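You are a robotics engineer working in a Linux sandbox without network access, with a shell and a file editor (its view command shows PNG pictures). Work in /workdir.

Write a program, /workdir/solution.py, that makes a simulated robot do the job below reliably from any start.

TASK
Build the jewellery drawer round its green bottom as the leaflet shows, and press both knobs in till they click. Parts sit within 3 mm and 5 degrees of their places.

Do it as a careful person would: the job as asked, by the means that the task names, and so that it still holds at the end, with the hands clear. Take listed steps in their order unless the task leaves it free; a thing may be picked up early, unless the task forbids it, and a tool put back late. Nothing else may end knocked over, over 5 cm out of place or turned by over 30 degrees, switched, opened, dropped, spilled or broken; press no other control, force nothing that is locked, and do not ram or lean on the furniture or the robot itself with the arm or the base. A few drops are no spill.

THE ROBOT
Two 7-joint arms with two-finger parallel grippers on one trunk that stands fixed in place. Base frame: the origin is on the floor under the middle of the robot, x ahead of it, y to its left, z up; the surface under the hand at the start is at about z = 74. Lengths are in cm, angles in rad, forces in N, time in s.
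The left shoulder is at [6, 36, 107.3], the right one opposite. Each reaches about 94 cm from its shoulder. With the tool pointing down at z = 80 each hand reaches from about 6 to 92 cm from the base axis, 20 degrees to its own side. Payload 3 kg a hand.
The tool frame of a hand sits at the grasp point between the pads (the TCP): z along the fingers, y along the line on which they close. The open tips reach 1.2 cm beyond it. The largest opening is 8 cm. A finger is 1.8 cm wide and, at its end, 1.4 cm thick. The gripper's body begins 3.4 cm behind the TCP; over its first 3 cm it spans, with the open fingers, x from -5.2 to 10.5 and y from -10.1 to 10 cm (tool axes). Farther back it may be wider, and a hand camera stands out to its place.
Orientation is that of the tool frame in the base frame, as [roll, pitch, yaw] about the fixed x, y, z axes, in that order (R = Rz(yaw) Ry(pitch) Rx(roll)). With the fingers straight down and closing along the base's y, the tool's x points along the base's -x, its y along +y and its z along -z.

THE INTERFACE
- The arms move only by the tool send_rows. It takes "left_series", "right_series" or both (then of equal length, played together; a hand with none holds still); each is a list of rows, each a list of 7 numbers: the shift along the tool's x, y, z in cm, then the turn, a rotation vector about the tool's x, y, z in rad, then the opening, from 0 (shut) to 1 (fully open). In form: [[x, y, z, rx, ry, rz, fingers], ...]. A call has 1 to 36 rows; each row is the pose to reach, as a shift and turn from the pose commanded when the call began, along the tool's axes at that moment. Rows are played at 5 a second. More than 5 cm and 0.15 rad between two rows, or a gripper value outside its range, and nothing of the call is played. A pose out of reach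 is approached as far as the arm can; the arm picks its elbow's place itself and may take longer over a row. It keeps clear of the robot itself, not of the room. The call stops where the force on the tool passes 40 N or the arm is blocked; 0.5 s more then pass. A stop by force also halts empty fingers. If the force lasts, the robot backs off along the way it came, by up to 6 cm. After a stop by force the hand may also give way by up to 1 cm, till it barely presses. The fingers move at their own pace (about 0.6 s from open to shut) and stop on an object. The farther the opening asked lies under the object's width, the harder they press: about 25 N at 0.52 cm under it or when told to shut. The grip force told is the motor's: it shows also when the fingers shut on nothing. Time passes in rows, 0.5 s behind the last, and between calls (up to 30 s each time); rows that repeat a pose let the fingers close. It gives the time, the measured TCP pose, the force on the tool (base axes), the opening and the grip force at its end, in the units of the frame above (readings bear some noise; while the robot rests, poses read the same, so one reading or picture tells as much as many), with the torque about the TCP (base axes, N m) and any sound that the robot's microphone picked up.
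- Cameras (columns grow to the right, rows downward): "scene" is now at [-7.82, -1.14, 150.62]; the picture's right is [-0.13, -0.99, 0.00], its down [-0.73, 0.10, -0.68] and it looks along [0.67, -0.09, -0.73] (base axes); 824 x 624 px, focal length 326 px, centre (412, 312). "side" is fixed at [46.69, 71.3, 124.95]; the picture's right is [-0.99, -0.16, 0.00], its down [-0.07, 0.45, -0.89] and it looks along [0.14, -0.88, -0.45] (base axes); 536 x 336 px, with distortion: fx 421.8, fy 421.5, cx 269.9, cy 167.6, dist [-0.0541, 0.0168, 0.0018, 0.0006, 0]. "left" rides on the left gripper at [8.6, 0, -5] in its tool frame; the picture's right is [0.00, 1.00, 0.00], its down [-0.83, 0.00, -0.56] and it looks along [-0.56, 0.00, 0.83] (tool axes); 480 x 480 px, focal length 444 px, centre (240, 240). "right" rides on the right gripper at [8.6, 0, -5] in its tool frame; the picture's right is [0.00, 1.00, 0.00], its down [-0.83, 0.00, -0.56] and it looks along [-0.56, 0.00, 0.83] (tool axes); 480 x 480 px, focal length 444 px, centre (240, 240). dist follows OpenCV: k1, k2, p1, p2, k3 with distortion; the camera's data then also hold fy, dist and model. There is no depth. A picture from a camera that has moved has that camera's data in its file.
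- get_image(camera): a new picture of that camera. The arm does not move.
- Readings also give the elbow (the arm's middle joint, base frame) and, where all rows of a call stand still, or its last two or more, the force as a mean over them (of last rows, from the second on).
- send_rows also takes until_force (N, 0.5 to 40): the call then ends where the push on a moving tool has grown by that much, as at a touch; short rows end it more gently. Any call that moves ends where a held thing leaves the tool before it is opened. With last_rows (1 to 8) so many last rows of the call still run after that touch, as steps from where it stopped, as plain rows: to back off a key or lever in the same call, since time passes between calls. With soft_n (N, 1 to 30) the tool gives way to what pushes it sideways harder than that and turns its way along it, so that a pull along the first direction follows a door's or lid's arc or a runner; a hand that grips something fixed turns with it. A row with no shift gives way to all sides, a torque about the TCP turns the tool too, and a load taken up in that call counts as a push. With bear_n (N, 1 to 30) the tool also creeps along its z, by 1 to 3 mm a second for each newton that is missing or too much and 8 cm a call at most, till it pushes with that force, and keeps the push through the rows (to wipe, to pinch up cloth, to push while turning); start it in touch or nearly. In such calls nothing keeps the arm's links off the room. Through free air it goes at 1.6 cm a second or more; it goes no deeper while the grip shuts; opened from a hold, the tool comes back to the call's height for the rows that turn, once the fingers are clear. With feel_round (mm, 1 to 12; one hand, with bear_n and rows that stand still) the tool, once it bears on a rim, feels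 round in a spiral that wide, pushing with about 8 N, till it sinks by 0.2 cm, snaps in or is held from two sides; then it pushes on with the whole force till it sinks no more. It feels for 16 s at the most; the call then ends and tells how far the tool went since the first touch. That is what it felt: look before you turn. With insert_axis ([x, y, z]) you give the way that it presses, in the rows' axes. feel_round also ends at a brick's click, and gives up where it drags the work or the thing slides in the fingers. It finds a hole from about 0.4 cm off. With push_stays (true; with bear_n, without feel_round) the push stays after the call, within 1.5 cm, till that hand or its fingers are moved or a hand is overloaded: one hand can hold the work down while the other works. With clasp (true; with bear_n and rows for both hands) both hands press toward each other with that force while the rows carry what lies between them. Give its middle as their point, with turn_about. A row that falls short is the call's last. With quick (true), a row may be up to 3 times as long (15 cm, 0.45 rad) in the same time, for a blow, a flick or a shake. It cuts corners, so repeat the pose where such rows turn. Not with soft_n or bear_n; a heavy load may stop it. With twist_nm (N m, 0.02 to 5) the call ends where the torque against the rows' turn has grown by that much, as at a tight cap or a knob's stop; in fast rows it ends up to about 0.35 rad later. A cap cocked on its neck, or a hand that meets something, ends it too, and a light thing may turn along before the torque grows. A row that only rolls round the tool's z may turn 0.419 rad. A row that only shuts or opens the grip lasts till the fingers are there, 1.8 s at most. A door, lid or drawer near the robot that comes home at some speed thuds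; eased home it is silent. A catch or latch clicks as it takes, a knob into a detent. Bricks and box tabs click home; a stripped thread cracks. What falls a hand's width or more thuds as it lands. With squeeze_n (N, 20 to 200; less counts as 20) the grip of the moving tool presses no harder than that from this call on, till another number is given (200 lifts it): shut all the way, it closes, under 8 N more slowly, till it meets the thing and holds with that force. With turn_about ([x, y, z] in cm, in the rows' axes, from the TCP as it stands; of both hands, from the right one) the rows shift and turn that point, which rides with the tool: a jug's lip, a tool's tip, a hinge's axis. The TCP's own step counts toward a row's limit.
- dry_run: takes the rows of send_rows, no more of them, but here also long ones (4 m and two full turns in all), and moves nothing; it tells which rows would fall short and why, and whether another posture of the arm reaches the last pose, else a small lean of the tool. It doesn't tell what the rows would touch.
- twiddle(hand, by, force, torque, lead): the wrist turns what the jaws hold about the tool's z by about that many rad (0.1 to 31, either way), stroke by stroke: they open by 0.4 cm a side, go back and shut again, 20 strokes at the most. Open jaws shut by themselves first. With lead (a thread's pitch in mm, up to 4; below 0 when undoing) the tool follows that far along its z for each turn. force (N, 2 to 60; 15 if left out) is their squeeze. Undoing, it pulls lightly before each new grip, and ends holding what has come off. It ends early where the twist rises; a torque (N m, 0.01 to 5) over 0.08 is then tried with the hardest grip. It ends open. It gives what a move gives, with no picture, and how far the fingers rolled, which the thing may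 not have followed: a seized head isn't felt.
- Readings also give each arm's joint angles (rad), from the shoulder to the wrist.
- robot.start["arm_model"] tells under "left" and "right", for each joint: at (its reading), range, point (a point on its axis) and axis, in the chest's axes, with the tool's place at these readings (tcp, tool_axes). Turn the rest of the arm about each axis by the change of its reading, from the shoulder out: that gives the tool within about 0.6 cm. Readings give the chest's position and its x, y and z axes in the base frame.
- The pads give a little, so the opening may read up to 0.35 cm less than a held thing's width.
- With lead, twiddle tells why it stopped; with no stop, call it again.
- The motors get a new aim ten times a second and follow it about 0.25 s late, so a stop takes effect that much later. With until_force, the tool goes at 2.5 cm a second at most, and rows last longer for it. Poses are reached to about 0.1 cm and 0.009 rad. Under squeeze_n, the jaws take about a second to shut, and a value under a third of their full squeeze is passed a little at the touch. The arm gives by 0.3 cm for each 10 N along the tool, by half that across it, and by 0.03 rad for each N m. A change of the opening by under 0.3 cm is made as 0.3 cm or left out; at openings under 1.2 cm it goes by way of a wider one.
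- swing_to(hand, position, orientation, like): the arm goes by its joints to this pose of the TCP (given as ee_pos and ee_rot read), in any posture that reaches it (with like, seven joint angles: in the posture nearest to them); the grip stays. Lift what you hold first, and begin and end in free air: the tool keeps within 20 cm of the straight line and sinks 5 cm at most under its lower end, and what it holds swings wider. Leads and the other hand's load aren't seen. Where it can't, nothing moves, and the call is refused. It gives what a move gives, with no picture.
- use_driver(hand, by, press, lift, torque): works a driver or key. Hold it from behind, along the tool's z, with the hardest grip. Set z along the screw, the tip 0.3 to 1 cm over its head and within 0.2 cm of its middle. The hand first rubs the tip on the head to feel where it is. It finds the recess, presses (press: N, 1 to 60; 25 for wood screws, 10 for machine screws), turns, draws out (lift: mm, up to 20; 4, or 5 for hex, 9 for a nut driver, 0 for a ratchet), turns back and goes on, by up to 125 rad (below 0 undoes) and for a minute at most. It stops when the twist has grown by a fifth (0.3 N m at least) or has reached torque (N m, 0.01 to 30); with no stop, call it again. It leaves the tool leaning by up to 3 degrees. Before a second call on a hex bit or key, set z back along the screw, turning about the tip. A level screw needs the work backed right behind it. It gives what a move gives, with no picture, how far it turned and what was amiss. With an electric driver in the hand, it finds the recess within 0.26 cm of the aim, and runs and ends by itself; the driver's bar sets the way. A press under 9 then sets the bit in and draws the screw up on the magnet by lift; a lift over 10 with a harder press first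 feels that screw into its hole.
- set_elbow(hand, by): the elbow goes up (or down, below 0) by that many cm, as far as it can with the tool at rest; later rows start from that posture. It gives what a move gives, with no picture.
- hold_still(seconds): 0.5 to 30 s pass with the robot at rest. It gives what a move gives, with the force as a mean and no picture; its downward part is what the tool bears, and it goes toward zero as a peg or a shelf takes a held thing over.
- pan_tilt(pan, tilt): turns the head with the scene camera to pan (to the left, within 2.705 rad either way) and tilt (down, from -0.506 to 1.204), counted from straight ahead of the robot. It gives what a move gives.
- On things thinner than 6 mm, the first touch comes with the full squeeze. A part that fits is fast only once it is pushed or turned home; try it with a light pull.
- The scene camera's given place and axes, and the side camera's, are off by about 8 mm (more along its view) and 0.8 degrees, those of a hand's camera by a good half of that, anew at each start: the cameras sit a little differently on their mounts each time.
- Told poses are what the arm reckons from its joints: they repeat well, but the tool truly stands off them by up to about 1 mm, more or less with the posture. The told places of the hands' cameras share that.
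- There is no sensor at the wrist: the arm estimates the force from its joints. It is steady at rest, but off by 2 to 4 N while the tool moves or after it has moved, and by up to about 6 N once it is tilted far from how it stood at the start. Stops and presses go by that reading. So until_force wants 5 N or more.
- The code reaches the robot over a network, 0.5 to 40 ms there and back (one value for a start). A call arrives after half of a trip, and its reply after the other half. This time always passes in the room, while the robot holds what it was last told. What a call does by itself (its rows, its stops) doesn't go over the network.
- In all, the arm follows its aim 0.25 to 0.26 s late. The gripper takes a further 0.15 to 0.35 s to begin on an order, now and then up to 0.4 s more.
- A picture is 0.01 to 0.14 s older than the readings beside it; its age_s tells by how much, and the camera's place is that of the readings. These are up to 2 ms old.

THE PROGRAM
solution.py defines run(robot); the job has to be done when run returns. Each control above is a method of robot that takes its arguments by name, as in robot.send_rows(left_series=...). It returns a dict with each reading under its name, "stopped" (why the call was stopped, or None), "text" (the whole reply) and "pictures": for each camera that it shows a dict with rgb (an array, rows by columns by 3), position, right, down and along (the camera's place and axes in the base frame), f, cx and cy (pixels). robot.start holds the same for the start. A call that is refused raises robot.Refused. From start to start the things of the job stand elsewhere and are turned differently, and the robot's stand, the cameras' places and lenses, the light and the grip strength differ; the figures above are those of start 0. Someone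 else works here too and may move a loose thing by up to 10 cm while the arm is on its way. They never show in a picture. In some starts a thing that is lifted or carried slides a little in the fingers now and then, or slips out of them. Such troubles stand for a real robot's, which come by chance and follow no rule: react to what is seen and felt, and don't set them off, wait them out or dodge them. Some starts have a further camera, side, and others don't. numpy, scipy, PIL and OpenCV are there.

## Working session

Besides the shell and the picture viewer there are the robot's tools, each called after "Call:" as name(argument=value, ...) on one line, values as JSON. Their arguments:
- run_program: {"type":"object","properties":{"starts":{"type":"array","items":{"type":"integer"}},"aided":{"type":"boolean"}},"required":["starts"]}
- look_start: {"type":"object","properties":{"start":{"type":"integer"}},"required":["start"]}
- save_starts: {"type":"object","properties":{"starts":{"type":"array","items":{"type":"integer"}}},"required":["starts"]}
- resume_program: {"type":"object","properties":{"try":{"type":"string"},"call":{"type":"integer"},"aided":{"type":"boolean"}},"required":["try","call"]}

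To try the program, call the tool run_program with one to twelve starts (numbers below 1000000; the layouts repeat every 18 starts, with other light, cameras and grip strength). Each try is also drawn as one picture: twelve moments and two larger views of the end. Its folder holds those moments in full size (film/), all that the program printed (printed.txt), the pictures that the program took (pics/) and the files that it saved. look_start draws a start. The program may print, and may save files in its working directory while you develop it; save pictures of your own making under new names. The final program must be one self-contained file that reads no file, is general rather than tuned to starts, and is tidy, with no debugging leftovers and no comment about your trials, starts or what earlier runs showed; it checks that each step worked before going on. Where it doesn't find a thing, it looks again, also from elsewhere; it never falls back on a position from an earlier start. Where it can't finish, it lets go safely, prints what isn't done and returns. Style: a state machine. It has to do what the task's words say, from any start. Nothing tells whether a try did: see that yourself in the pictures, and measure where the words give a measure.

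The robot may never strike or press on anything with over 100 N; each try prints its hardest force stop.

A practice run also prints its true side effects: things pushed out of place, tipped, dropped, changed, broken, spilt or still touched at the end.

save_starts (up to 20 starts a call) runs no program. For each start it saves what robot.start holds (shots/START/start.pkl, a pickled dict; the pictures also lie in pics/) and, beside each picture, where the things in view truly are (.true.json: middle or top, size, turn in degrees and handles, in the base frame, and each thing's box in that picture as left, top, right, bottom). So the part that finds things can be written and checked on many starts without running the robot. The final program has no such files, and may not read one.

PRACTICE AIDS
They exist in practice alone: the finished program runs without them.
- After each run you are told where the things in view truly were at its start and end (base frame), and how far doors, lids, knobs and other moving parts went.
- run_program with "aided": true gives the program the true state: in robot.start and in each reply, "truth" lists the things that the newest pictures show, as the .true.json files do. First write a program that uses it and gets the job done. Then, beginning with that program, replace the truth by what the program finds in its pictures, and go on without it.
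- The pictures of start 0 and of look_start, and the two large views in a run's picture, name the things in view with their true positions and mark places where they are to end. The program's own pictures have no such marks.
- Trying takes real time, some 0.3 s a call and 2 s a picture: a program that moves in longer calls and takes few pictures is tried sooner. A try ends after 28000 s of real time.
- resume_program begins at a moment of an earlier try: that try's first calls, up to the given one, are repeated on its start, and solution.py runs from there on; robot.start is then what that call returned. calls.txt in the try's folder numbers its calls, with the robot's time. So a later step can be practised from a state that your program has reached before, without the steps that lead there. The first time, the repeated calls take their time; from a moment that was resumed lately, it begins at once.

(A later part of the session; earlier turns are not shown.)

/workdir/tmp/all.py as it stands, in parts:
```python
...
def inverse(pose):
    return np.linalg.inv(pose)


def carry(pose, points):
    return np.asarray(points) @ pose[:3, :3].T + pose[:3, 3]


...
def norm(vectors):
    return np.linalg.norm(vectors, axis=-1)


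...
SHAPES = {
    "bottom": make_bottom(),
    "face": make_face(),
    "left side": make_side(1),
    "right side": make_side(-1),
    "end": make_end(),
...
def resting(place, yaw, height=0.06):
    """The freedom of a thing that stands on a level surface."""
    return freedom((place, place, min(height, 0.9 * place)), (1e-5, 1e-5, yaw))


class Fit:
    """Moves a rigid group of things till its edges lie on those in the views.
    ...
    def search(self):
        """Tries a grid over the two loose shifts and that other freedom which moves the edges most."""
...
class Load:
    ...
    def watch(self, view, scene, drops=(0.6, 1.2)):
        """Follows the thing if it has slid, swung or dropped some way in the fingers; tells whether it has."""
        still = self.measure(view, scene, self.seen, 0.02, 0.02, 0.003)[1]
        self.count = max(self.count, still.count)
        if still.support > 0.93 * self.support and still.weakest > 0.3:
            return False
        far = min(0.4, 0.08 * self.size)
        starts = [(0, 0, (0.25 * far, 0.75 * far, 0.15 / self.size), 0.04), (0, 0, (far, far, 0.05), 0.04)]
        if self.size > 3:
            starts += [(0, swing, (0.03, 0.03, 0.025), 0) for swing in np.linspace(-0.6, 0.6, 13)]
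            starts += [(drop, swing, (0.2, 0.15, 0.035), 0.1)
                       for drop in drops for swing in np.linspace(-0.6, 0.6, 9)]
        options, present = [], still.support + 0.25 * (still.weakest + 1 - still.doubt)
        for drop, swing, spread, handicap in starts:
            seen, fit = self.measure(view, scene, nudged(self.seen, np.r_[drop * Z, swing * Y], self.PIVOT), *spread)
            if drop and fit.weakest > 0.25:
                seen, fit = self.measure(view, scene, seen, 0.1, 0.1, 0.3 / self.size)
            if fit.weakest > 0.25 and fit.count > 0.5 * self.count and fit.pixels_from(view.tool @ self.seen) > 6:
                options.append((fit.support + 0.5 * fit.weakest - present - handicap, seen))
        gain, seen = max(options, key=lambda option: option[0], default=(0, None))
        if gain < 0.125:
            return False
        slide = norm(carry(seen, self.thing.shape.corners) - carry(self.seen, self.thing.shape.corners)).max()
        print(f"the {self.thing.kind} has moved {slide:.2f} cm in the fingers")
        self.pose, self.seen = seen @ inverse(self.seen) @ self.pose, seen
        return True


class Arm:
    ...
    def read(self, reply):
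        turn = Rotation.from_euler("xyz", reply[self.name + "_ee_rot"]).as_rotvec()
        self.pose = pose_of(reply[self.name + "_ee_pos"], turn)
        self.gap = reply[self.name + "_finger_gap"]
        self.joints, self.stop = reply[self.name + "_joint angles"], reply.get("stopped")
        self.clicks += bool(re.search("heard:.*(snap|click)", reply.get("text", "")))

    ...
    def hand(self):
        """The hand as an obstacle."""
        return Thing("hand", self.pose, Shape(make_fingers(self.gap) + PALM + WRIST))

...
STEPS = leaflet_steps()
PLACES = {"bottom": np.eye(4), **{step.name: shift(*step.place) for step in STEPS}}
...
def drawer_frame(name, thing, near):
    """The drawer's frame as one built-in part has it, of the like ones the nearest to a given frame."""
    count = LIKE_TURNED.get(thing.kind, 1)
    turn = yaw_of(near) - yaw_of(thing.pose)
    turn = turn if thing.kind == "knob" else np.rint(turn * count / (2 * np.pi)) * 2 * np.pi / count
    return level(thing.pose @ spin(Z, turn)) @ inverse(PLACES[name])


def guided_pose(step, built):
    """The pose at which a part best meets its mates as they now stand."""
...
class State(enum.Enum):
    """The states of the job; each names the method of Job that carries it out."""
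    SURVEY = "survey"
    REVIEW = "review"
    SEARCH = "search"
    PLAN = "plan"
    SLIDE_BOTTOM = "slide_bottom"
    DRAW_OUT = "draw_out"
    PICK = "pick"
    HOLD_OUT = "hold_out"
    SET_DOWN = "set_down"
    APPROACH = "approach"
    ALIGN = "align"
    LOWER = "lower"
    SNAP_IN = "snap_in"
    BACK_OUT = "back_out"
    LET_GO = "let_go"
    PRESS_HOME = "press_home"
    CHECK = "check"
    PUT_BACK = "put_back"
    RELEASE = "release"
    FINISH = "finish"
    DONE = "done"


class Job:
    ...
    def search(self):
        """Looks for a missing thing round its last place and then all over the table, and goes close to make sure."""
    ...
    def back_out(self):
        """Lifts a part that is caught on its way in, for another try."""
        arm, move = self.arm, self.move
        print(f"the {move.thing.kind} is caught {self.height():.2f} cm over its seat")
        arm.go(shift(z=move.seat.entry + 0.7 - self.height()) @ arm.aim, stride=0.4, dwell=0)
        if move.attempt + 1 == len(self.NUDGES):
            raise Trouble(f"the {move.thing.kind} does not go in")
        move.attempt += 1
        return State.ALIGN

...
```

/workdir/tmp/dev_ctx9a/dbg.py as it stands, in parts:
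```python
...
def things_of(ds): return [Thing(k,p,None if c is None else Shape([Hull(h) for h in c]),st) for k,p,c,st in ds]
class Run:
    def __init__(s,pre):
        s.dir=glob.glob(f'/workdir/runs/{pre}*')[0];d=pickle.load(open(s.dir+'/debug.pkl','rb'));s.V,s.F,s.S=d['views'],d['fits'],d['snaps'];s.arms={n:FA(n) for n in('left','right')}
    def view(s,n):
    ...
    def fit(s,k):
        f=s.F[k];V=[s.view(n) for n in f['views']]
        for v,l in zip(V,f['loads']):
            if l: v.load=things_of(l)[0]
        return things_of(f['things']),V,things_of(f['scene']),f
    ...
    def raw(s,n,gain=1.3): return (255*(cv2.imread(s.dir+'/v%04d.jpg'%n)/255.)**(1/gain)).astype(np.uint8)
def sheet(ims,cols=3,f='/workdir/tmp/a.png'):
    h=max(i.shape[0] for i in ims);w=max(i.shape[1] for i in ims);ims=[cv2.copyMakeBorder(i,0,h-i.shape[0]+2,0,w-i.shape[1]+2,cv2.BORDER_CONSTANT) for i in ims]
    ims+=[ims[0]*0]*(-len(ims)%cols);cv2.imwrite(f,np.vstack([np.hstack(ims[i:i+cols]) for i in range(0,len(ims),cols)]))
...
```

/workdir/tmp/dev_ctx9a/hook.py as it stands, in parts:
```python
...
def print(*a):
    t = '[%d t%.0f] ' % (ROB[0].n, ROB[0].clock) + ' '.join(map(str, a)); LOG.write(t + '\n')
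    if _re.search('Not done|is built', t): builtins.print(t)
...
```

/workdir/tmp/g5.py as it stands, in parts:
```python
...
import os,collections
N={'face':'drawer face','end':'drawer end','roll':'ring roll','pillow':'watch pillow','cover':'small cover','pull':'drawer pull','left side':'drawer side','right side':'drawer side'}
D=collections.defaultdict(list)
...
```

```bash
cd /workdir; export OMP_NUM_THREADS=1 OPENBLAS_NUM_THREADS=1; cat > tmp/q88.py <<'E'
exec(open('/workdir/dev/dbg.py').read())
R=Run('027_start88')
def tr(n):
    T=R.V[n]['truth'];out=[]
    b=[t for t in T if 'bottom' in t['name']]
    for t in T:
        if any(k in t['name'] for k in('bottom','face','side','end')):
            p=t.get('middle_cm') or t.get('middle') or t.get('top') or [v for k,v in t.items() if isinstance(v,list) and len(v)==3][0]
            out.append(f"{t['name'][-6:]} {p} {[v for k,v in t.items() if 'turn' in k or 'tilt' in k or 'lean' in k]}")
    print(n,' | '.join(out))
print(R.V[213]['truth'][0])
for n in sorted(R.V):
    if 195<n<360 and n in (198,200,213,215,226,229,243,257,267,282,285,304,312,314,352,354): tr(n)
tr(max(R.V))
sheet([R.raw(n) for n in (215,226,304,312,314,max(R.V))],3)
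E
python3 tmp/q88.py
```

```text
{'name': 'lined drawer bottom', 'centre': [60.8, -11.0, 74.2], 'size': [19.3, 12.5, 0.5], 'yaw': -93.0, 'tilt': 0, 'foot_top_z': [74.0, 74.5]}
198 bottom [60.8, -11.0, 74.2] [0] | r face [54.1, -10.7, 76.5] [0] | er end [41.2, -7.0, 76.8] [0] | r side [62.1, -1.3, 76.5] [0] | r side [61.0, -20.9, 76.5] [0]
200 bottom [60.8, -11.0, 74.2] [0] | r face [54.1, -10.7, 76.5] [0] | er end [41.2, -7.0, 76.8] [0] | r side [62.1, -1.3, 76.5] [0] | r side [61.0, -20.9, 76.5] [0]
213 bottom [60.8, -11.0, 74.2] [0] | r face [54.1, -10.7, 76.5] [0] | er end [67.2, -11.3, 85.9] [0] | r side [62.1, -1.3, 76.5] [0] | r side [61.0, -20.9, 76.5] [0]
215 bottom [60.8, -11.0, 74.2] [0] | r face [54.1, -10.7, 76.5] [0] | er end [67.2, -11.1, 82.4] [1] | r side [62.1, -1.3, 76.5] [0] | r side [61.0, -20.9, 76.5] [0]
226 bottom [60.9, -11.0, 74.2] [0] | r face [54.2, -10.7, 76.5] [0] | er end [67.3, -11.0, 80.1] [5] | r side [62.3, -1.2, 76.5] [0] | r side [61.0, -20.8, 76.5] [1]
229 bottom [60.9, -11.0, 74.2] [0] | r face [54.2, -10.7, 76.5] [0] | er end [67.3, -11.0, 82.6] [5] | r side [62.3, -1.2, 76.5] [0] | r side [61.0, -20.8, 76.5] [0]
243 bottom [60.9, -11.0, 74.2] [0] | r face [54.2, -10.7, 76.5] [0] | er end [67.3, -11.1, 82.3] [3] | r side [62.3, -1.2, 76.5] [0] | r side [61.0, -20.9, 76.5] [0]
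257 bottom [60.9, -11.0, 74.2] [0] | r face [54.2, -10.7, 76.5] [0] | er end [67.4, -10.8, 82.2] [5] | r side [62.3, -1.0, 76.5] [0] | r side [61.0, -20.9, 76.5] [0]
267 bottom [60.9, -11.0, 74.2] [0] | r face [54.2, -10.6, 76.5] [0] | er end [67.4, -11.0, 82.3] [6] | r side [62.2, -1.0, 76.5] [0] | r side [61.0, -20.9, 76.5] [0]
282 bottom [60.9, -11.0, 74.2] [0] | r face [54.2, -10.6, 76.5] [0] | er end [67.4, -11.0, 76.5] [0] | r side [62.2, -1.0, 76.5] [0] | r side [61.0, -20.9, 76.5] [0]
285 bottom [60.9, -11.0, 74.2] [0] | r face [54.2, -10.6, 76.5] [0] | er end [67.3, -10.8, 81.9] [5] | r side [62.2, -1.1, 76.5] [0] | r side [61.0, -21.0, 76.5] [0]
304 bottom [60.9, -11.0, 74.2] [0] | r face [54.1, -10.6, 76.5] [0] | er end [67.3, -11.1, 76.5] [0] | r side [62.1, -1.1, 76.5] [0] | r side [61.0, -21.0, 76.5] [0]
312 bottom [60.9, -11.0, 74.2] [0] | r face [54.1, -10.6, 76.5] [0] | er end [67.3, -11.2, 76.5] [0] | r side [62.1, -1.1, 76.5] [0] | r side [61.0, -21.0, 76.5] [0]
314 bottom [60.9, -11.0, 74.2] [0] | r face [54.1, -10.6, 76.5] [0] | er end [67.3, -11.2, 76.5] [0] | r side [62.1, -1.1, 76.5] [0] | r side [61.0, -21.0, 76.5] [0]
352 bottom [60.9, -11.0, 74.2] [0] | r face [54.1, -10.6, 76.5] [0] | er end [67.4, -11.1, 76.5] [0] | r side [62.2, -1.0, 76.5] [0] | r side [61.0, -21.0, 76.5] [0]
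354 bottom [60.9, -11.0, 74.2] [0] | r face [54.1, -10.6, 76.5] [0] | er end [67.4, -11.1, 76.5] [0] | r side [62.2, -1.0, 76.5] [0] | r side [61.0, -21.0, 76.5] [0]
896 bottom [60.9, -11.2, 74.2] [0] | r face [54.2, -10.8, 76.5] [0] | er end [67.6, -11.2, 76.5] [0] | r side [62.2, -1.2, 76.5] [0] | r side [61.1, -21.3, 76.5] [0]
```

View /workdir/tmp/a.png

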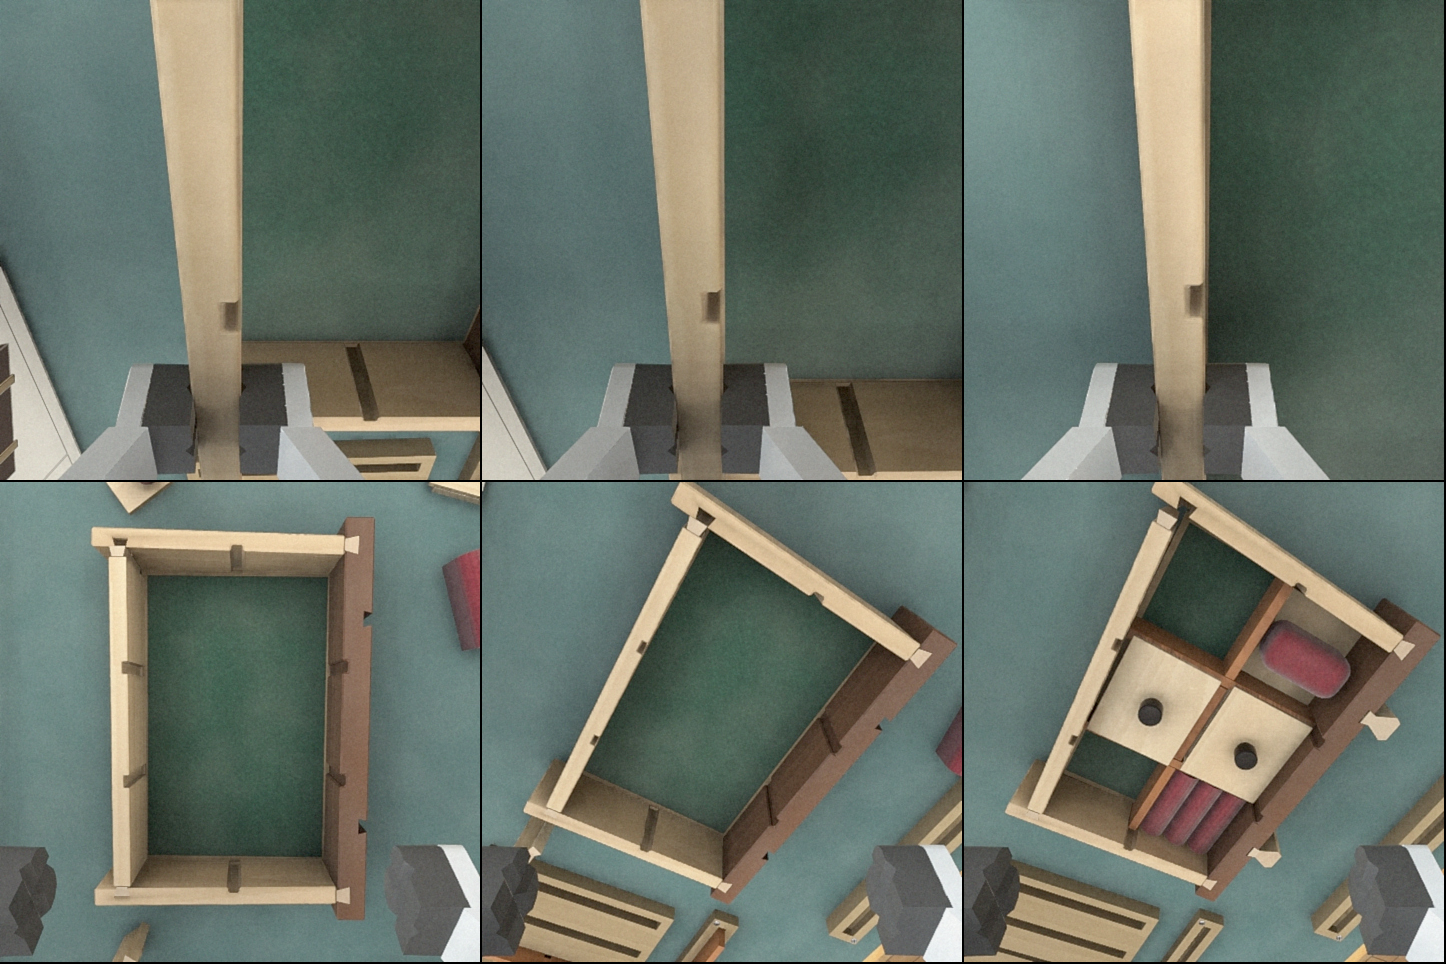

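```bash
cd /workdir; sed -n '/^def dovetail\|^def make_face/,/^HOLES/p' dev/p1_shapes.py | head -120; grep -n "^def \|^class " dev/p1_shapes.py
```

```text
def dovetail(neck, wide, depth, low=0.8, high=5.0):
    """A tapered dovetail with its neck at y = 0, widening toward +y."""
    def outline(less):
        return [(s * (w - less) / 2, y) for s in (-1, 1)
                for w, y in ((neck - (wide - neck) * 0.04 / depth, -0.04), (wide, depth))]
    return loft((outline(0.22), low), (outline(0.0), high))


def facing(hull, x, y, angle):
    return hull.moved(shift(x, y) @ spin(Z, angle))


class Shape:
    """Convex solids less convex cuts; painted names the solids that have the colour, if not all."""

    def __init__(self, solids, cuts=(), colour="wood", bevel=0.0, painted=None):
        self.solids, self.cuts, self.colour, self.bevel = list(solids), list(cuts), colour, bevel
        self.painted = painted or self.solids
        self.corners = np.vstack([solid.corners for solid in self.solids])
        self.low, self.high = self.corners.min(0), self.corners.max(0)
        self.middle, self.size = (self.low + self.high) / 2, self.high - self.low
        self.bounds = box(*zip(self.low, self.high))

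    def distance(self, points):
        return np.min([solid.distance(points) for solid in self.solids], axis=0)

    def contains(self, points):
        inside = self.distance(points) < 0
        for cut in self.cuts:
            inside &= cut.distance(points) > 0
        return inside

    def hides(self, points, eye):
        """Which of the points cannot be seen from the eye through this shape."""
        ways = unit(eye - points)
        enter, leave = self.bounds.span(points, ways)
        near = np.flatnonzero((leave > enter) & (leave > 0) & (enter < norm(eye - points)))
        hidden = np.zeros(len(points), bool)
        if len(near):
            hollows = [cut.span(points[near], ways[near], 0.01) for cut in self.cuts]
            for solid in self.solids:
                enter, leave = solid.span(points[near], ways[near], -0.005)
                enter = np.maximum(enter, 0.0)
                struck = leave - enter > 0.03
                for start, end in hollows:
                    struck &= (start > enter) | (end < leave)
                hidden[near] |= struck
        return hidden

    def skin(self):
        """Points spread over the bounding block."""
        return wire([self.bounds], 0.7)

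    def filling(self):
        """Points spread through the inside."""
        points = np.random.default_rng(0).uniform(self.low, self.high, (400, 3))
        return points[self.contains(points)]

    def centroid(self):
        points = np.random.default_rng(0).uniform(self.low, self.high, (20000, 3))
        return points[self.contains(points)].mean(0)

    def edges(self):
        """Rows of [point, tangent, normals of its two faces, their widths lost to a bevel]."""
        faces = [(normal, limit, hull) for hull in self.solids + self.cuts
                 for normal, limit in zip(hull.normals, hull.limits)]
        quarters = np.array([(-1, -1), (-1, 1), (1, -1), (1, 1)])
        spacing = np.clip(self.size.max() / 30, 0.12, 0.35)
        rows = []
        for (first, limit1, hull1), (second, limit2, hull2) in itertools.combinations(faces, 2):
            if abs(first @ second) > 0.998:
                continue
            tangent = unit(np.cross(first, second))
            dual = np.linalg.inv([first, second, tangent])
            origin = dual @ [limit1, limit2, 0]
            starts, ends = zip(*[hull.span(origin, tangent, 1e-4) for hull in (hull1, hull2)])
            length = min(ends) - max(starts)
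            if length < 0.1:
                continue
            count = int(max(np.ceil(length / spacing), min(4, length / 0.09)))
            points = origin + np.outer(max(starts) + length * (np.arange(count) + 0.5) / count, tangent)
            filled = self.contains(points[:, None] + 0.008 * unit(quarters @ dual.T[:2]))
            for point, fill in zip(points, filled):
                if fill.sum() in (1, 3):
                    ridge = fill.sum() == 1
                    signs = -quarters[fill.argmax()] if ridge else quarters[fill.argmin()]
                    normals = [signs[0] * first, signs[1] * second]
                    bevel = self.bevel * (hull1 is hull2 is self.solids[0])
                    rows.append([point, tangent, *normals, *np.multiply(normals, bevel)])
        return np.array(rows)

    def tints(self):
        """For each edge, the lowest and highest hues that the surface beside it may have."""
        painted = np.min([solid.distance(self.edges[:, 0]) for solid in self.painted], axis=0) < 0.01
        return np.where(painted[:, None], np.ravel(TINTS[self.colour], "F"), np.ravel(TINTS["wood"], "F"))


def make_face():
    cuts = [box(9.7, (0.4, 1), (-1, 0.55))]
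    for side in (-1, 1):
        cuts += [facing(dovetail(0.66, 0.98, 0.72, high=5.02), 9.8 * side, 0.8, np.pi),
                 facing(dovetail(0.64, 0.88, 0.52, high=5.02), 5.8 * side, -0.8, 0)]
        cuts += [facing(cut, 3.2 * side, 0.8, np.pi) for cut in GROOVE]
    return Shape([box(11.3, 0.8, (0, 5))], cuts, "brown", 0.08)


def make_side(inward):
    turn = inward * np.pi / 2
    cuts = [box((0.1 * inward, inward), (-7.0, 5.62), (-1, 0.55)),
            facing(dovetail(0.64, 0.88, 0.52, high=5.02), 0.5 * inward, 5.7, turn)]
    cuts += [facing(cut, 0.5 * inward, -0.7, turn) for cut in GROOVE]
    tail = facing(dovetail(0.6, 0.96, 0.75), 0, -6.55, np.pi)
    return Shape([box(0.5, (-6.55, 7.3), (0, 5)), tail], cuts, "wood", 0.06)


26:class Hull:
50:def box(x, y, z):
55:def loft(*sections):
60:def region(outline):
65:def ring(radius, half_x=0.0, half_y=0.0):
72:def turned(*profile):
77:def dovetail(neck, wide, depth, low=0.8, high=5.0):
85:def facing(hull, x, y, angle):
89:class Shape:
179:def make_face():
188:def make_side(inward):
197:def make_end():
204:def make_roll():
210:def make_pillow():
216:def make_bottom():
221:def make_leaflet():
228:def make_pull():
234:def make_fingers(gap, tip=0.65):
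243:def wire(solids, spacing):
260:def hand_points(gap):
294:class Thing:
333:def room(points, scene, margins=0.0):
345:def surface(points, scene):
356:def hand_room(tool, gap, scene):
363:def on_table(shape, pose):
369:def tipping(shape, stance, way=None):
378:def stances(kind):
395:def settled(shape, pose, scene):
```

```bash
cd /workdir; for d in runs/02[3567]_*; do grep -H "^\[.*\(face\|side\|end\|divider\) \(has moved\|is caught\|does not\|sits\|stands\|is not in its\)" $d/log.txt | sed 's/runs.//;s/.log.txt//;s/ cm in the fingers//;s/ cm over its seat//;s/ t[0-9]*\] the//;s/has moved/mv/;s/is caught/CAUGHT/' | awk -F: '{a=$1; s=s" "$2} END{if(a)print a,s}'; done | cut -c1-420
```

```text
023_start49  [240 long divider mv 1.01 [279 short divider mv 0.52
023_start51  [281 end mv 0.61 [281 end CAUGHT 4.25 [366 short divider mv 0.10 [369 short divider mv 0.33 [369 short divider CAUGHT 4.28
023_start52  [250 end mv 0.73 [250 end CAUGHT 3.68 [302 long divider CAUGHT 3.88 [314 long divider mv 0.63 [314 long divider CAUGHT 3.56
023_start53  [182 right side mv 0.72 [306 short divider mv 0.35 [306 short divider CAUGHT 4.29 [320 short divider CAUGHT 1.43 [332 short divider CAUGHT 4.07 [350 short divider CAUGHT 1.40 [360 short divider CAUGHT 4.09 [378 short divider CAUGHT 1.44 [379 t468] lower [485 short divider CAUGHT 3.79
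023_start54  [262 end mv 0.45 [306 long divider mv 0.19 [308 long divider mv 0.23
023_start55  [273 long divider CAUGHT 3.93
023_start57  [306 short divider mv 0.40 [358 short divider mv 0.46 [358 short divider CAUGHT 3.42
023_start62  [279 end mv 0.43 [279 end CAUGHT 3.82
025_start61  [114 face mv 1.19 [190 right side mv 0.44
025_start65  [328 long divider mv 0.70
026_start71  [183 right side mv 1.08
026_start73  [169 left side mv 0.32 [171 left side mv 0.23
026_start74  [171 left side mv 0.38 [171 left side CAUGHT 0.26 [267 end mv 0.96 [267 end CAUGHT 3.31 [313 long divider mv 0.21 [403 short divider mv 0.27 [403 short divider CAUGHT 3.34
026_start75  [182 right side mv 0.61
026_start77  [368 short divider mv 0.48
026_start80  [241 end mv 0.20 [241 end CAUGHT 3.93 [251 end mv 0.97 [251 end CAUGHT 3.36 [265 end mv 0.67 [265 end CAUGHT 3.28 [279 end CAUGHT 3.78 [293 end mv 0.60 [293 end CAUGHT 3.26 [303 end mv 0.92 [303 end CAUGHT 4.34 [304 t395] back_out [325 left side sits askew
026_start81  [180 right side mv 0.57
027_start83  [104 face mv 1.20
027_start85  [89 face mv 0.62 [89 face CAUGHT 0.03 [316 short divider mv 0.36
027_start88  [213 end mv 0.83 [226 end mv 0.27 [226 end CAUGHT 3.39 [240 end mv 0.95 [240 end CAUGHT 3.35 [254 end mv 0.60 [254 end CAUGHT 2.98 [264 end mv 0.70 [264 end CAUGHT 3.00 [282 end mv 1.25 [282 end CAUGHT 0.50 [285 end mv 0.76
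027_start92  [199 end mv 0.16 [206 end mv 0.37 [206 end CAUGHT 3.69
027_start98  [357 long divider mv 0.32
```

```bash
cd /workdir; export OMP_NUM_THREADS=1 OPENBLAS_NUM_THREADS=1; sed -n 197,203p dev/p1_shapes.py; cat > tmp/e1.py <<'E'
exec(open('/workdir/dev/dbg.py').read())
import os,re
rows=[]
for d in sorted(glob.glob('/workdir/runs/02[3567]_*')):
    if not os.path.exists(d+'/debug.pkl'): continue
    R=Run(os.path.basename(d))
    al=[k for k,f in enumerate(R.F) if f['state']=='align' and len(f['things'])==4]
    if not al: continue
    f=R.F[al[0]];T=things_of(f['things']);b=dict(zip(['bottom','face','left side','right side'],T))
    step=STEPS[3];seat=guided_pose(step,b);fr=seat@inverse(PLACES['end'])
    g=lambda name,t,fr=fr:carry(inverse(fr)@drawer_frame(name,t,fr),[9.6*(1 if 'right' in name else -1),6.4,0])[:2]-[9.6*(1 if 'right' in name else -1),6.4]
    pre=np.r_[g('left side',b['left side']),g('right side',b['right side'])]
    n=f['views'][-1];tool=R.V[n]['tool'];hand=R.V[n]['hand']
    camside=np.sign((inverse(fr)@tool)[0,0]);lean=np.arccos(-tool[2,2])
    ch=[k for k,f in enumerate(R.F) if k>al[0] and f['state']=='check' and len(f['things'])==5]
    if not ch: continue
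    T=things_of(R.F[ch[0]]['things']);b2=dict(zip(['bottom','face','left side','right side','end'],T));V=R.fit(ch[0])[1]
    for t in T[1:]:
        for w in (0.15,0.05): Fit([t],V,resting(w,w*1.5/14,1e-4),T)
    post=np.r_[g('left side',b2['left side']),g('right side',b2['right side'])]
    e=inverse(fr)@drawer_frame('end',b2['end'],fr);ee=np.r_[carry(e,[-9.6,6.4,0])[:2]-[-9.6,6.4],carry(e,[9.6,6.4,0])[:2]-[9.6,6.4]]
    log=open(d+'/log.txt').read();c=len(re.findall('the end is caught',log))
    fm=lambda a:' '.join('%5.2f'%x for x in a)
    print(os.path.basename(d)[1:].replace('_start','_'),hand[0],'cam%+d'%camside,'%.2f'%lean,'pre',fm(pre),' post',fm(post),' end',fm(ee),'C'*c,flush=True)
    rows.append(np.r_[c,camside,pre,post,ee])
rows=np.array(rows);ok=rows[:,0]==0
for s in (-1,1):
    m=ok&(rows[:,1]==s);print(s,m.sum(),rows[m,2:].mean(0).round(2),rows[m,2:].std(0).round(2))
E
python3 tmp/e1.py
```

```text
def make_end():
    cuts = [box(9.3, (-1, -0.1), (-1, 0.55))]
    cuts += [facing(cut, u, -0.5, 0) for u in (-3.2, 3.2) for cut in GROOVE]
    tails = [facing(dovetail(0.6, 0.86, 0.55), 9.25 * side, 0, -side * np.pi / 2) for side in (-1, 1)]
    return Shape([box(9.25, 0.5, (0, 5))] + tails, cuts, "wood", 0.06)


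23_49 l cam-1 0.01 pre  0.02  0.00 -0.02 -0.00  post  0.02  0.11  0.02  0.09  end  0.05  0.09  0.05  0.02 
23_50 l cam-1 0.01 pre -0.04 -0.00  0.04  0.00  post  0.10  0.04  0.17 -0.10  end  0.16  0.05  0.16 -0.05 
23_51 r cam+1 0.01 pre  0.04  0.00 -0.04 -0.00  post -0.01 -0.00 -0.00 -0.08  end -0.00 -0.05 -0.00 -0.11 C
23_52 r cam+1 0.00 pre -0.02  0.00  0.02 -0.00  post -0.17  0.01  0.04  0.02  end -0.06 -0.02 -0.06 -0.02 C
23_53 l cam-1 0.00 pre  0.01  0.00 -0.01 -0.00  post  0.09  0.12  0.10 -0.05  end  0.13  0.10  0.13 -0.02 
23_54 r cam+1 0.01 pre  0.03  0.00 -0.03 -0.00  post -0.05  0.05 -0.00 -0.04  end -0.05 -0.02 -0.05 -0.07 
23_55 l cam-1 0.00 pre  0.00  0.00 -0.00  0.00  post  0.07  0.09  0.05 -0.04  end  0.11  0.04  0.11 -0.05 
23_57 r cam+1 0.01 pre  0.01 -0.00 -0.01  0.00  post -0.12  0.04  0.00 -0.08  end -0.02  0.00 -0.02 -0.06 
23_60 r cam+1 0.01 pre  0.01  0.00 -0.01  0.00  post -0.09 -0.05  0.02  0.02  end -0.06 -0.07 -0.06  0.02 
23_62 r cam+1 0.00 pre -0.00  0.00  0.00  0.00  post -0.00  0.04  0.10 -0.06  end  0.09  0.03  0.09 -0.04 C
25_56 r cam+1 0.00 pre -0.03 -0.00  0.03  0.00  post -0.13  0.05  0.01  0.10  end -0.09  0.01 -0.09  0.07 
25_58 l cam-1 0.00 pre -0.02  0.00  0.02 -0.00  post  0.00  0.04  0.07 -0.01  end  0.08 -0.00  0.08 -0.02 
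25_59 l cam-1 0.00 pre -0.01  0.00  0.01 -0.00  post  0.04  0.02  0.10  0.00  end  0.07 -0.03  0.07 -0.00 
25_61 r cam+1 0.01 pre  0.05  0.00 -0.05 -0.00  post -0.14  0.02 -0.01 -0.00  end -0.09  0.03 -0.09 -0.02 
25_63 l cam-1 0.00 pre  0.02 -0.00 -0.02  0.00  post  0.05  0.09  0.10  0.07  end  0.11  0.05  0.11  0.07 
25_64 l cam-1 0.00 pre -0.01  0.00  0.01  0.00  post  0.03  0.08  0.06  0.04  end  0.09  0.13  0.09  0.03 
25_65 r cam+1 0.00 pre -0.01  0.00  0.01 -0.00  post -0.14  0.12  0.01  0.09  end -0.06  0.10 -0.06  0.10 
25_66 l cam-1 0.00 pre  0.01  0.00 -0.01  0.00  post  0.04  0.01  0.10  0.14  end  0.09 -0.04  0.09  0.10 
25_67 l cam-1 0.00 pre -0.02  0.00  0.02 -0.00  post -0.05  0.05  0.07  0.02  end  0.05  0.05  0.05  0.03 
25_68 l cam-1 0.00 pre -0.00  0.00  0.00  0.00  post  0.01  0.09  0.08 -0.04  end  0.06  0.06  0.06 -0.06 
25_70 r cam+1 0.00 pre  0.02  0.00 -0.02 -0.00  post -0.06 -0.08  0.06  0.10  end -0.04 -0.10 -0.04  0.08 
26_69 r cam+1 0.00 pre -0.03 -0.00  0.03  0.00  post -0.02  0.11  0.06  0.06  end -0.02  0.09 -0.02  0.04 
26_71 l cam-1 0.01 pre  0.04  0.00 -0.04 -0.00  post  0.05  0.01  0.12  0.03  end  0.13 -0.01  0.13  0.02 
26_72 r cam+1 0.00 pre  0.01  0.00 -0.01  0.00  post -0.06  0.06 -0.05  0.05  end -0.02  0.04 -0.02  0.04 
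26_73 l cam-1 0.00 pre -0.00  0.00  0.00  0.00  post  0.01  0.00  0.17  0.04  end  0.12 -0.02  0.12  0.03 
26_74 r cam+1 0.00 pre  0.01 -0.00 -0.01  0.00  post -0.13  0.08 -0.07 -0.04  end -0.06  0.03 -0.06 -0.04 C
26_75 r cam+1 0.01 pre  0.02 -0.00 -0.02  0.00  post -0.15  0.01 -0.06  0.02  end -0.13  0.00 -0.13  0.00 
26_76 l cam-1 0.01 pre -0.03 -0.00  0.03  0.00  post -0.00  0.03  0.10  0.00  end  0.10  0.03  0.10  0.06 
26_77 l cam-1 0.01 pre  0.04 -0.00 -0.04  0.00  post -0.05 -0.00 -0.00 -0.05  end -0.00 -0.04 -0.00 -0.08 
26_78 r cam+1 0.00 pre -0.00  0.00  0.00  0.00  post -0.04  0.12  0.05  0.08  end -0.02  0.08 -0.02  0.06 
26_79 r cam+1 0.00 pre -0.01  0.00  0.01  0.00  post -0.06 -0.00 -0.06  0.05  end -0.04 -0.01 -0.04  0.01 
26_80 r cam+1 0.00 pre  0.01  0.00 -0.01  0.00  post -0.21  0.21 -0.02  0.06  end -0.12  0.18 -0.12  0.05 CCCCCC
26_81 r cam+1 0.00 pre  0.02  0.00 -0.02 -0.00  post -0.01 -0.00  0.09  0.06  end  0.01 -0.02  0.01  0.04 
27_82 l cam-1 0.00 pre  0.01 -0.00 -0.01  0.00  post -0.01  0.09  0.01  0.04  end  0.02  0.05  0.02 -0.00 
27_83 r cam+1 0.00 pre -0.04  0.00  0.04 -0.00  post -0.04  0.10 -0.00  0.03  end  0.01  0.09  0.01  0.02 
27_84 l cam-1 0.01 pre -0.02  0.00  0.02 -0.00  post  0.01  0.01  0.04 -0.02  end  0.03 -0.03  0.03 -0.04 
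27_85 l cam-1 0.00 pre  0.00 -0.00 -0.00  0.00  post  0.03  0.03  0.03 -0.01  end  0.05  0.02  0.05  0.01 
27_86 l cam-1 0.00 pre  0.01 -0.00 -0.01  0.00  post -0.01  0.05  0.02 -0.00  end  0.04  0.01  0.04 -0.01 
27_87 r cam+1 0.01 pre  0.01  0.00 -0.01 -0.00  post  0.01  0.07  0.01  0.02  end -0.03  0.10 -0.03 -0.01 
27_88 r cam+1 0.02 pre -0.00  0.00  0.00  0.00  post -0.19 -0.02  0.34  0.01  end -0.12 -0.06 -0.12  0.13 CCCCC
27_89 l cam-1 0.00 pre  0.01  0.00 -0.01 -0.00  post -0.03  0.01  0.03  0.01  end  0.01 -0.00  0.01  0.01 
27_90 r cam+1 0.00 pre -0.05  0.00  0.05 -0.00  post  0.02  0.05  0.06  0.07  end -0.01  0.04 -0.01  0.06 
27_92 r cam+1 0.00 pre  0.02  0.00 -0.02 -0.00  post -0.06  0.13  0.06  0.06  end -0.00  0.10 -0.00  0.07 C
27_98 r cam+1 0.01 pre -0.01  0.00  0.01  0.00  post -0.08  0.02 -0.01  0.04  end -0.08  0.06 -0.08  0.06 
-1 20 [ 0.    0.   -0.    0.    0.02  0.05  0.07  0.01  0.07  0.03  0.07  0.  ] [0.02 0.   0.02 0.   0.04 0.04 0.05 0.05 0.04 0.05 0.04 0.04]
1 17 [-0.    0.    0.    0.   -0.07  0.04  0.01  0.04 -0.04  0.02 -0.04  0.03] [0.02 0.   0.02 0.   0.05 0.05 0.04 0.05 0.04 0.06 0.04 0.05]
```

```bash
cd /workdir; export OMP_NUM_THREADS=1 OPENBLAS_NUM_THREADS=1; cat > tmp/e2.py <<'E'
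exec(open('/workdir/dev/dbg.py').read())
import os,re
for d in sorted(glob.glob('/workdir/runs/02[3567]_*')):
    if not os.path.exists(d+'/debug.pkl'): continue
    R=Run(os.path.basename(d))
    al=[k for k,f in enumerate(R.F) if f['state']=='align' and len(f['things'])==4]
    if not al: continue
    log=open(d+'/log.txt').read();c=len(re.findall('the end is caught',log))
    f=R.F[al[0]];T=things_of(f['things']);b=dict(zip(['bottom','face','left side','right side'],T))
    seat=guided_pose(STEPS[3],b);n=f['views'][-1];L=inverse(R.V[n]['tool'])@f['loads'][-1][0][1]
    hand=R.V[n]['hand'];out=[]
    vs=[m for m in sorted(R.V) if m>n][:3]
    for m in vs[:2]:
        P=inverse(seat)@R.V[m]['tool']@L;p=carry(P,[[-9.6,0,0],[9.6,0,0]]);p=p[np.argsort(p[:,0])]
        out.append('h%.1f u%5.2f vl%5.2f vr%5.2f dz%5.2f roll%6.3f'%(P[2,3],P[0,3],p[0,1],p[1,1],p[1,2]-p[0,2],P[1,2]))
    tl=''
    if c:
        m=int(re.search(r'\[(\d+) t\d+\] the end is caught',log)[1]);t=[t for t in R.V[m]['truth'] if t['name']=='drawer end'][0]
        ff=[x for x in R.F if x['state']=='align' and len(x['things'])==4][1];P=inverse(seat)@ff['loads'][-1][0][1];p=carry(P,[[-9.6,0,0],[9.6,0,0]]);p=p[np.argsort(p[:,0])]
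        ff2=inverse(R.V[ff['views'][-1]]['tool'])@ff['loads'][-1][0][1];P=inverse(seat)@R.V[m]['tool']@ff2;p=carry(P,[[-9.6,0,0],[9.6,0,0]]);p=p[np.argsort(p[:,0])]
        tl='C'*c+' tilt %d z %.1f hl %.2f hr %.2f'%(t['tilt'],t['centre'][2]-76.5,p[0,2],p[1,2])
    print(os.path.basename(d)[1:].replace('_start','_'),hand[0],seat[:2,3].round(0),' | '.join(out),tl,flush=True)
E
python3 tmp/e2.py | sort -k2,2 -s
```

```text
23_49 l [ 65. -11.] h4.7 u-0.01 vl 0.06 vr 0.03 dz-0.01 roll 0.000 | h3.9 u 0.03 vl 0.04 vr 0.02 dz-0.01 roll 0.000 
23_50 l [67. -5.] h4.6 u-0.01 vl 0.02 vr 0.05 dz-0.01 roll 0.005 | h3.7 u-0.01 vl-0.00 vr 0.03 dz-0.01 roll 0.005 
23_53 l [71.  5.] h4.6 u-0.07 vl 0.00 vr 0.03 dz 0.00 roll 0.000 | h3.7 u 0.02 vl-0.01 vr 0.02 dz 0.00 roll 0.000 
23_55 l [72.  0.] h4.6 u 0.04 vl-0.02 vr-0.03 dz 0.01 roll 0.007 | h3.8 u-0.02 vl 0.03 vr-0.01 dz-0.02 roll-0.002 
25_58 l [67.  5.] h4.6 u 0.04 vl 0.11 vr 0.09 dz 0.02 roll-0.004 | h3.8 u-0.02 vl-0.01 vr-0.02 dz 0.02 roll-0.004 
25_59 l [62.  4.] h4.7 u-0.06 vl-0.07 vr-0.03 dz-0.01 roll-0.000 | h3.8 u-0.02 vl-0.03 vr 0.01 dz-0.01 roll-0.000 
25_63 l [ 62. -13.] h4.7 u-0.02 vl-0.05 vr-0.05 dz-0.04 roll 0.003 | h3.8 u-0.01 vl 0.02 vr 0.03 dz-0.04 roll-0.006 
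25_64 l [71.  2.] h4.7 u 0.02 vl 0.03 vr 0.05 dz 0.01 roll-0.006 | h3.9 u 0.01 vl 0.04 vr-0.06 dz 0.01 roll 0.001 
25_66 l [71.  3.] h4.6 u-0.00 vl 0.01 vr-0.05 dz 0.07 roll-0.004 | h3.8 u-0.04 vl 0.03 vr-0.03 dz 0.07 roll-0.004 
25_67 l [ 65. -11.] h4.6 u-0.02 vl-0.01 vr-0.01 dz-0.09 roll-0.002 | h3.8 u 0.03 vl-0.01 vr-0.01 dz 0.08 roll-0.000 
25_68 l [67. -5.] h4.6 u-0.02 vl 0.01 vr 0.02 dz 0.02 roll-0.000 | h3.8 u 0.03 vl 0.01 vr 0.03 dz 0.02 roll-0.000 
26_71 l [72.  5.] h4.7 u-0.02 vl 0.03 vr 0.03 dz 0.11 roll-0.001 | h3.8 u-0.01 vl-0.11 vr-0.09 dz-0.08 roll 0.000 
26_73 l [71.  3.] h4.7 u 0.06 vl 0.03 vr-0.03 dz 0.14 roll 0.001 | h4.0 u-0.01 vl-0.05 vr 0.07 dz-0.03 roll-0.000 
26_76 l [68.  5.] h4.6 u 0.02 vl-0.02 vr 0.01 dz 0.02 roll 0.003 | h3.8 u-0.01 vl-0.03 vr 0.00 dz 0.02 roll 0.003 
26_77 l [62.  4.] h4.7 u-0.06 vl 0.02 vr-0.01 dz-0.07 roll 0.004 | h3.8 u-0.00 vl-0.03 vr-0.05 dz-0.09 roll-0.006 
27_82 l [71.  2.] h4.7 u-0.00 vl 0.03 vr 0.01 dz 0.04 roll 0.000 | h3.9 u 0.01 vl 0.04 vr 0.02 dz 0.04 roll 0.000 
27_84 l [71.  3.] h4.5 u-0.02 vl-0.04 vr-0.03 dz 0.03 roll-0.005 | h3.7 u 0.01 vl-0.02 vr-0.01 dz 0.07 roll-0.005 
27_85 l [ 65. -11.] h4.5 u-0.04 vl-0.03 vr-0.03 dz-0.10 roll-0.000 | h3.8 u 0.01 vl 0.02 vr 0.02 dz-0.01 roll-0.004 
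27_86 l [67.  1.] h4.7 u-0.06 vl-0.03 vr-0.06 dz-0.08 roll 0.003 | h3.9 u 0.08 vl-0.00 vr-0.03 dz 0.10 roll 0.004 
27_89 l [71.  6.] h4.6 u-0.02 vl-0.08 vr-0.05 dz-0.01 roll 0.006 | h3.8 u 0.01 vl 0.07 vr-0.11 dz 0.03 roll-0.004 
23_51 r [ 72. -10.] h4.6 u-0.01 vl-0.06 vr-0.13 dz 0.04 roll 0.004 | h6.3 u 0.02 vl-0.01 vr-0.06 dz 0.58 roll-0.002 C tilt 2 z 4.3 hl 4.58 hr 4.05
23_52 r [ 68. -11.] h4.8 u-0.01 vl 0.03 vr-0.03 dz-0.15 roll 0.000 | h3.9 u 0.05 vl-0.06 vr-0.08 dz 0.14 roll-0.006 C tilt 4 z 3.8 hl 4.36 hr 3.26
23_54 r [ 72. -11.] h4.7 u-0.00 vl-0.02 vr 0.01 dz-0.07 roll-0.004 | h3.9 u 0.02 vl 0.02 vr 0.05 dz-0.07 roll-0.004 
23_57 r [73. -4.] h4.7 u-0.04 vl-0.07 vr-0.02 dz-0.07 roll-0.000 | h3.9 u-0.03 vl 0.10 vr-0.02 dz 0.02 roll 0.001 
23_60 r [71. -5.] h4.6 u-0.00 vl 0.00 vr 0.04 dz 0.02 roll-0.000 | h3.8 u-0.01 vl-0.01 vr 0.02 dz 0.02 roll-0.002 
23_62 r [73. -2.] h4.9 u-0.07 vl 0.02 vr-0.06 dz-0.02 roll-0.001 | h3.9 u 0.09 vl 0.02 vr-0.02 dz 0.02 roll-0.001 C tilt 3 z 3.8 hl 4.27 hr 3.53
25_56 r [77. -1.] h4.8 u 0.09 vl 0.02 vr 0.05 dz 0.08 roll-0.006 | h3.9 u-0.02 vl-0.00 vr 0.03 dz 0.08 roll 0.003 
25_61 r [ 68. -10.] h4.7 u 0.04 vl 0.04 vr 0.03 dz-0.15 roll 0.001 | h3.8 u-0.03 vl-0.02 vr-0.01 dz-0.01 roll-0.000 
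25_65 r [72. -2.] h4.8 u 0.00 vl-0.03 vr-0.03 dz 0.17 roll 0.003 | h3.9 u-0.02 vl-0.02 vr-0.02 dz 0.00 roll 0.003 
25_70 r [ 67. -11.] h4.5 u 0.01 vl-0.06 vr-0.06 dz 0.07 roll 0.001 | h3.8 u 0.03 vl-0.03 vr-0.04 dz 0.07 roll 0.000 
26_69 r [ 72. -10.] h4.6 u 0.05 vl-0.02 vr-0.06 dz-0.01 roll 0.004 | h3.7 u 0.02 vl-0.06 vr 0.04 dz 0.00 roll-0.006 
26_72 r [ 72. -11.] h4.6 u 0.01 vl-0.07 vr 0.02 dz-0.07 roll-0.001 | h3.8 u-0.01 vl-0.04 vr 0.05 dz-0.07 roll-0.001 
26_74 r [76. -1.] h4.8 u-0.11 vl-0.14 vr 0.03 dz-0.19 roll 0.002 | h4.0 u 0.04 vl-0.01 vr 0.02 dz-0.19 roll 0.002 C tilt 6 z 3.3 hl 4.33 hr 2.50
26_75 r [73. -4.] h4.6 u 0.00 vl-0.09 vr-0.09 dz 0.01 roll 0.004 | h3.7 u-0.01 vl 0.02 vr 0.04 dz 0.01 roll-0.005 
26_78 r [70. -5.] h4.5 u 0.06 vl 0.01 vr-0.01 dz 0.04 roll 0.006 | h3.7 u 0.01 vl 0.03 vr 0.03 dz 0.02 roll-0.002 
26_79 r [ 67. -10.] h4.6 u-0.01 vl 0.01 vr 0.10 dz 0.11 roll-0.004 | h3.7 u 0.03 vl-0.02 vr 0.07 dz 0.11 roll-0.004 
26_80 r [73. -1.] h5.0 u-0.02 vl-0.07 vr-0.07 dz-0.14 roll-0.000 | h4.2 u-0.01 vl 0.02 vr 0.02 dz-0.06 roll 0.002 CCCCCC tilt 3 z 4.0 hl 4.37 hr 3.97
26_81 r [ 62. -13.] h4.8 u 0.05 vl-0.04 vr 0.02 dz-0.10 roll-0.004 | h3.9 u-0.03 vl 0.05 vr 0.04 dz-0.01 roll-0.004 
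27_83 r [73. -2.] h4.5 u 0.00 vl 0.01 vr-0.02 dz 0.04 roll 0.001 | h3.7 u 0.05 vl-0.01 vr-0.04 dz 0.04 roll 0.001 
27_87 r [ 72. -10.] h4.7 u-0.04 vl-0.02 vr 0.08 dz 0.02 roll-0.004 | h3.9 u 0.02 vl 0.03 vr-0.05 dz 0.02 roll 0.005 
27_88 r [ 67. -11.] h4.7 u-0.02 vl-0.02 vr 0.05 dz-0.09 roll-0.003 | h4.0 u 0.02 vl 0.11 vr 0.04 dz-0.05 roll-0.001 CCCCC tilt 5 z 3.6 hl 3.58 hr 3.44
27_90 r [ 72. -11.] h4.7 u 0.01 vl-0.02 vr-0.01 dz 0.01 roll 0.000 | h3.9 u 0.03 vl-0.01 vr 0.00 dz 0.01 roll 0.000 
27_92 r [76. -1.] h4.9 u-0.10 vl-0.00 vr 0.04 dz-0.25 roll-0.002 | h3.8 u 0.04 vl 0.04 vr-0.01 dz 0.19 roll 0.001 C tilt 1 z 3.7 hl 4.05 hr 3.59
27_98 r [74. -1.] h4.7 u 0.04 vl-0.03 vr-0.05 dz 0.14 roll-0.002 | h3.9 u 0.01 vl-0.01 vr-0.03 dz-0.03 roll-0.004 
```

```bash
cd /workdir; export OMP_NUM_THREADS=1 OPENBLAS_NUM_THREADS=1; cat > tmp/e3.py <<'E'
exec(open('/workdir/dev/dbg.py').read())
import os,re
NM={'face':'drawer face','end':'drawer end','left side':'drawer side','right side':'drawer side','long divider':'long divider','short divider':'short divider'}
for d in sorted(glob.glob('/workdir/runs/02[13567]_*')):
    if not os.path.exists(d+'/debug.pkl'): continue
    log=open(d+'/log.txt').read();ev=re.findall(r'\[(\d+) t\d+\] the (face|end|\w+ side|\w+ divider) has moved ([\d.]+)',log)
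    if not ev: continue
    R=Run(os.path.basename(d))
    for n,kind,s in ev:
        n=int(n);st=R.V[n]['state']
        if st not in('approach','hold_out'): continue
        g=max(m for m in R.V if m<n and R.V[m]['state']=='pick')
        def true(m):
            tool=R.V[m]['tool'];c=[t for t in R.V[m]['truth'] if t['name']==NM[kind]]
            t=min(c,key=lambda t:norm(np.array(t['centre'])-tool[:3,3]));return carry(inverse(tool),t['centre']),t['tilt']
        try: (a,ta),(b,tb)=true(g),true(n)
        except ValueError: continue
        ff=[f for f in R.F if f['views'] and f['views'][-1]==n and f['loads'][-1]]
        if not ff: continue
        est=inverse(R.V[n]['tool'])@ff[-1]['loads'][-1][0][1];e=carry(est,SHAPES[kind].middle)
        f0=[f for f in R.F if f['views']==[g] and f['things'][0][0]==kind][0];e0=carry(inverse(R.V[g]['tool'])@f0['things'][0][1],SHAPES[kind].middle)
        up=R.V[n]['tool'][2,:3]
        print(os.path.basename(d)[1:].replace('_start','_'),'%-13s'%kind,s,'true',(b-a)[[0,2]].round(2),tb,'est',(e-e0)[[0,2]].round(2),'%.1f'%np.degrees(np.arccos(ff[-1]['loads'][-1][0][1][2,2])),'down',(-up)[[0,2]].round(2))
E
python3 tmp/e3.py
```

```text
21_46 short divider 0.26 true [0.02 0.04] 4 est [-0.2   0.08] 2.9 down [-0.06  1.  ]
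21_47 long divider  0.80 true [-0.    0.78] 2 est [0.02 0.71] 1.9 down [-0.03  1.  ]
23_49 long divider  1.01 true [-0.02  1.06] 2 est [0.05 0.96] 2.3 down [-0.04  1.  ]
23_53 right side    0.72 true [0.12 0.32] 3 est [0.06 0.33] 3.1 down [-0.  1.]
23_54 end           0.45 true [0.05 0.42] 0 est [-0.02  0.29] 0.6 down [-0.  1.]
23_54 long divider  0.19 true [-0.04  0.28] 3 est [0.03 0.14] 2.8 down [-0.05  1.  ]
25_61 face          1.19 true [-0.1   1.12] 1 est [-0.06  1.12] 0.2 down [-0.  1.]
25_61 right side    0.44 true [0.07 0.15] 3 est [0.04 0.11] 2.4 down [-0.  1.]
25_65 long divider  0.70 true [0.04 0.97] 4 est [0.11 0.6 ] 2.0 down [-0.04  1.  ]
26_71 right side    1.08 true [0.18 1.1 ] 0 est [0.18 0.99] 0.1 down [0.01 1.  ]
26_73 left side     0.32 true [0.05 0.02] 0 est [-0.07 -0.05] 1.6 down [-0.  1.]
26_74 long divider  0.21 true [0.02 0.29] 2 est [0.04 0.17] 2.4 down [-0.04  1.  ]
26_75 right side    0.61 true [0.11 0.26] 4 est [0.1  0.14] 3.5 down [-0.01  1.  ]
26_77 short divider 0.48 true [0.05 0.52] 10 est [0.06 0.11] 7.4 down [-0.07  1.  ]
27_83 face          1.20 true [-0.17  0.19] 0 est [-0.16 -0.02] 5.3 down [-0.44  0.9 ]
27_88 end           0.83 true [0.03 0.6 ] 0 est [0.09 0.66] 1.0 down [0.01 1.  ]
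27_98 long divider  0.32 true [-0.03  0.24] 2 est [0.07 0.17] 2.7 down [-0.04  1.  ]
```

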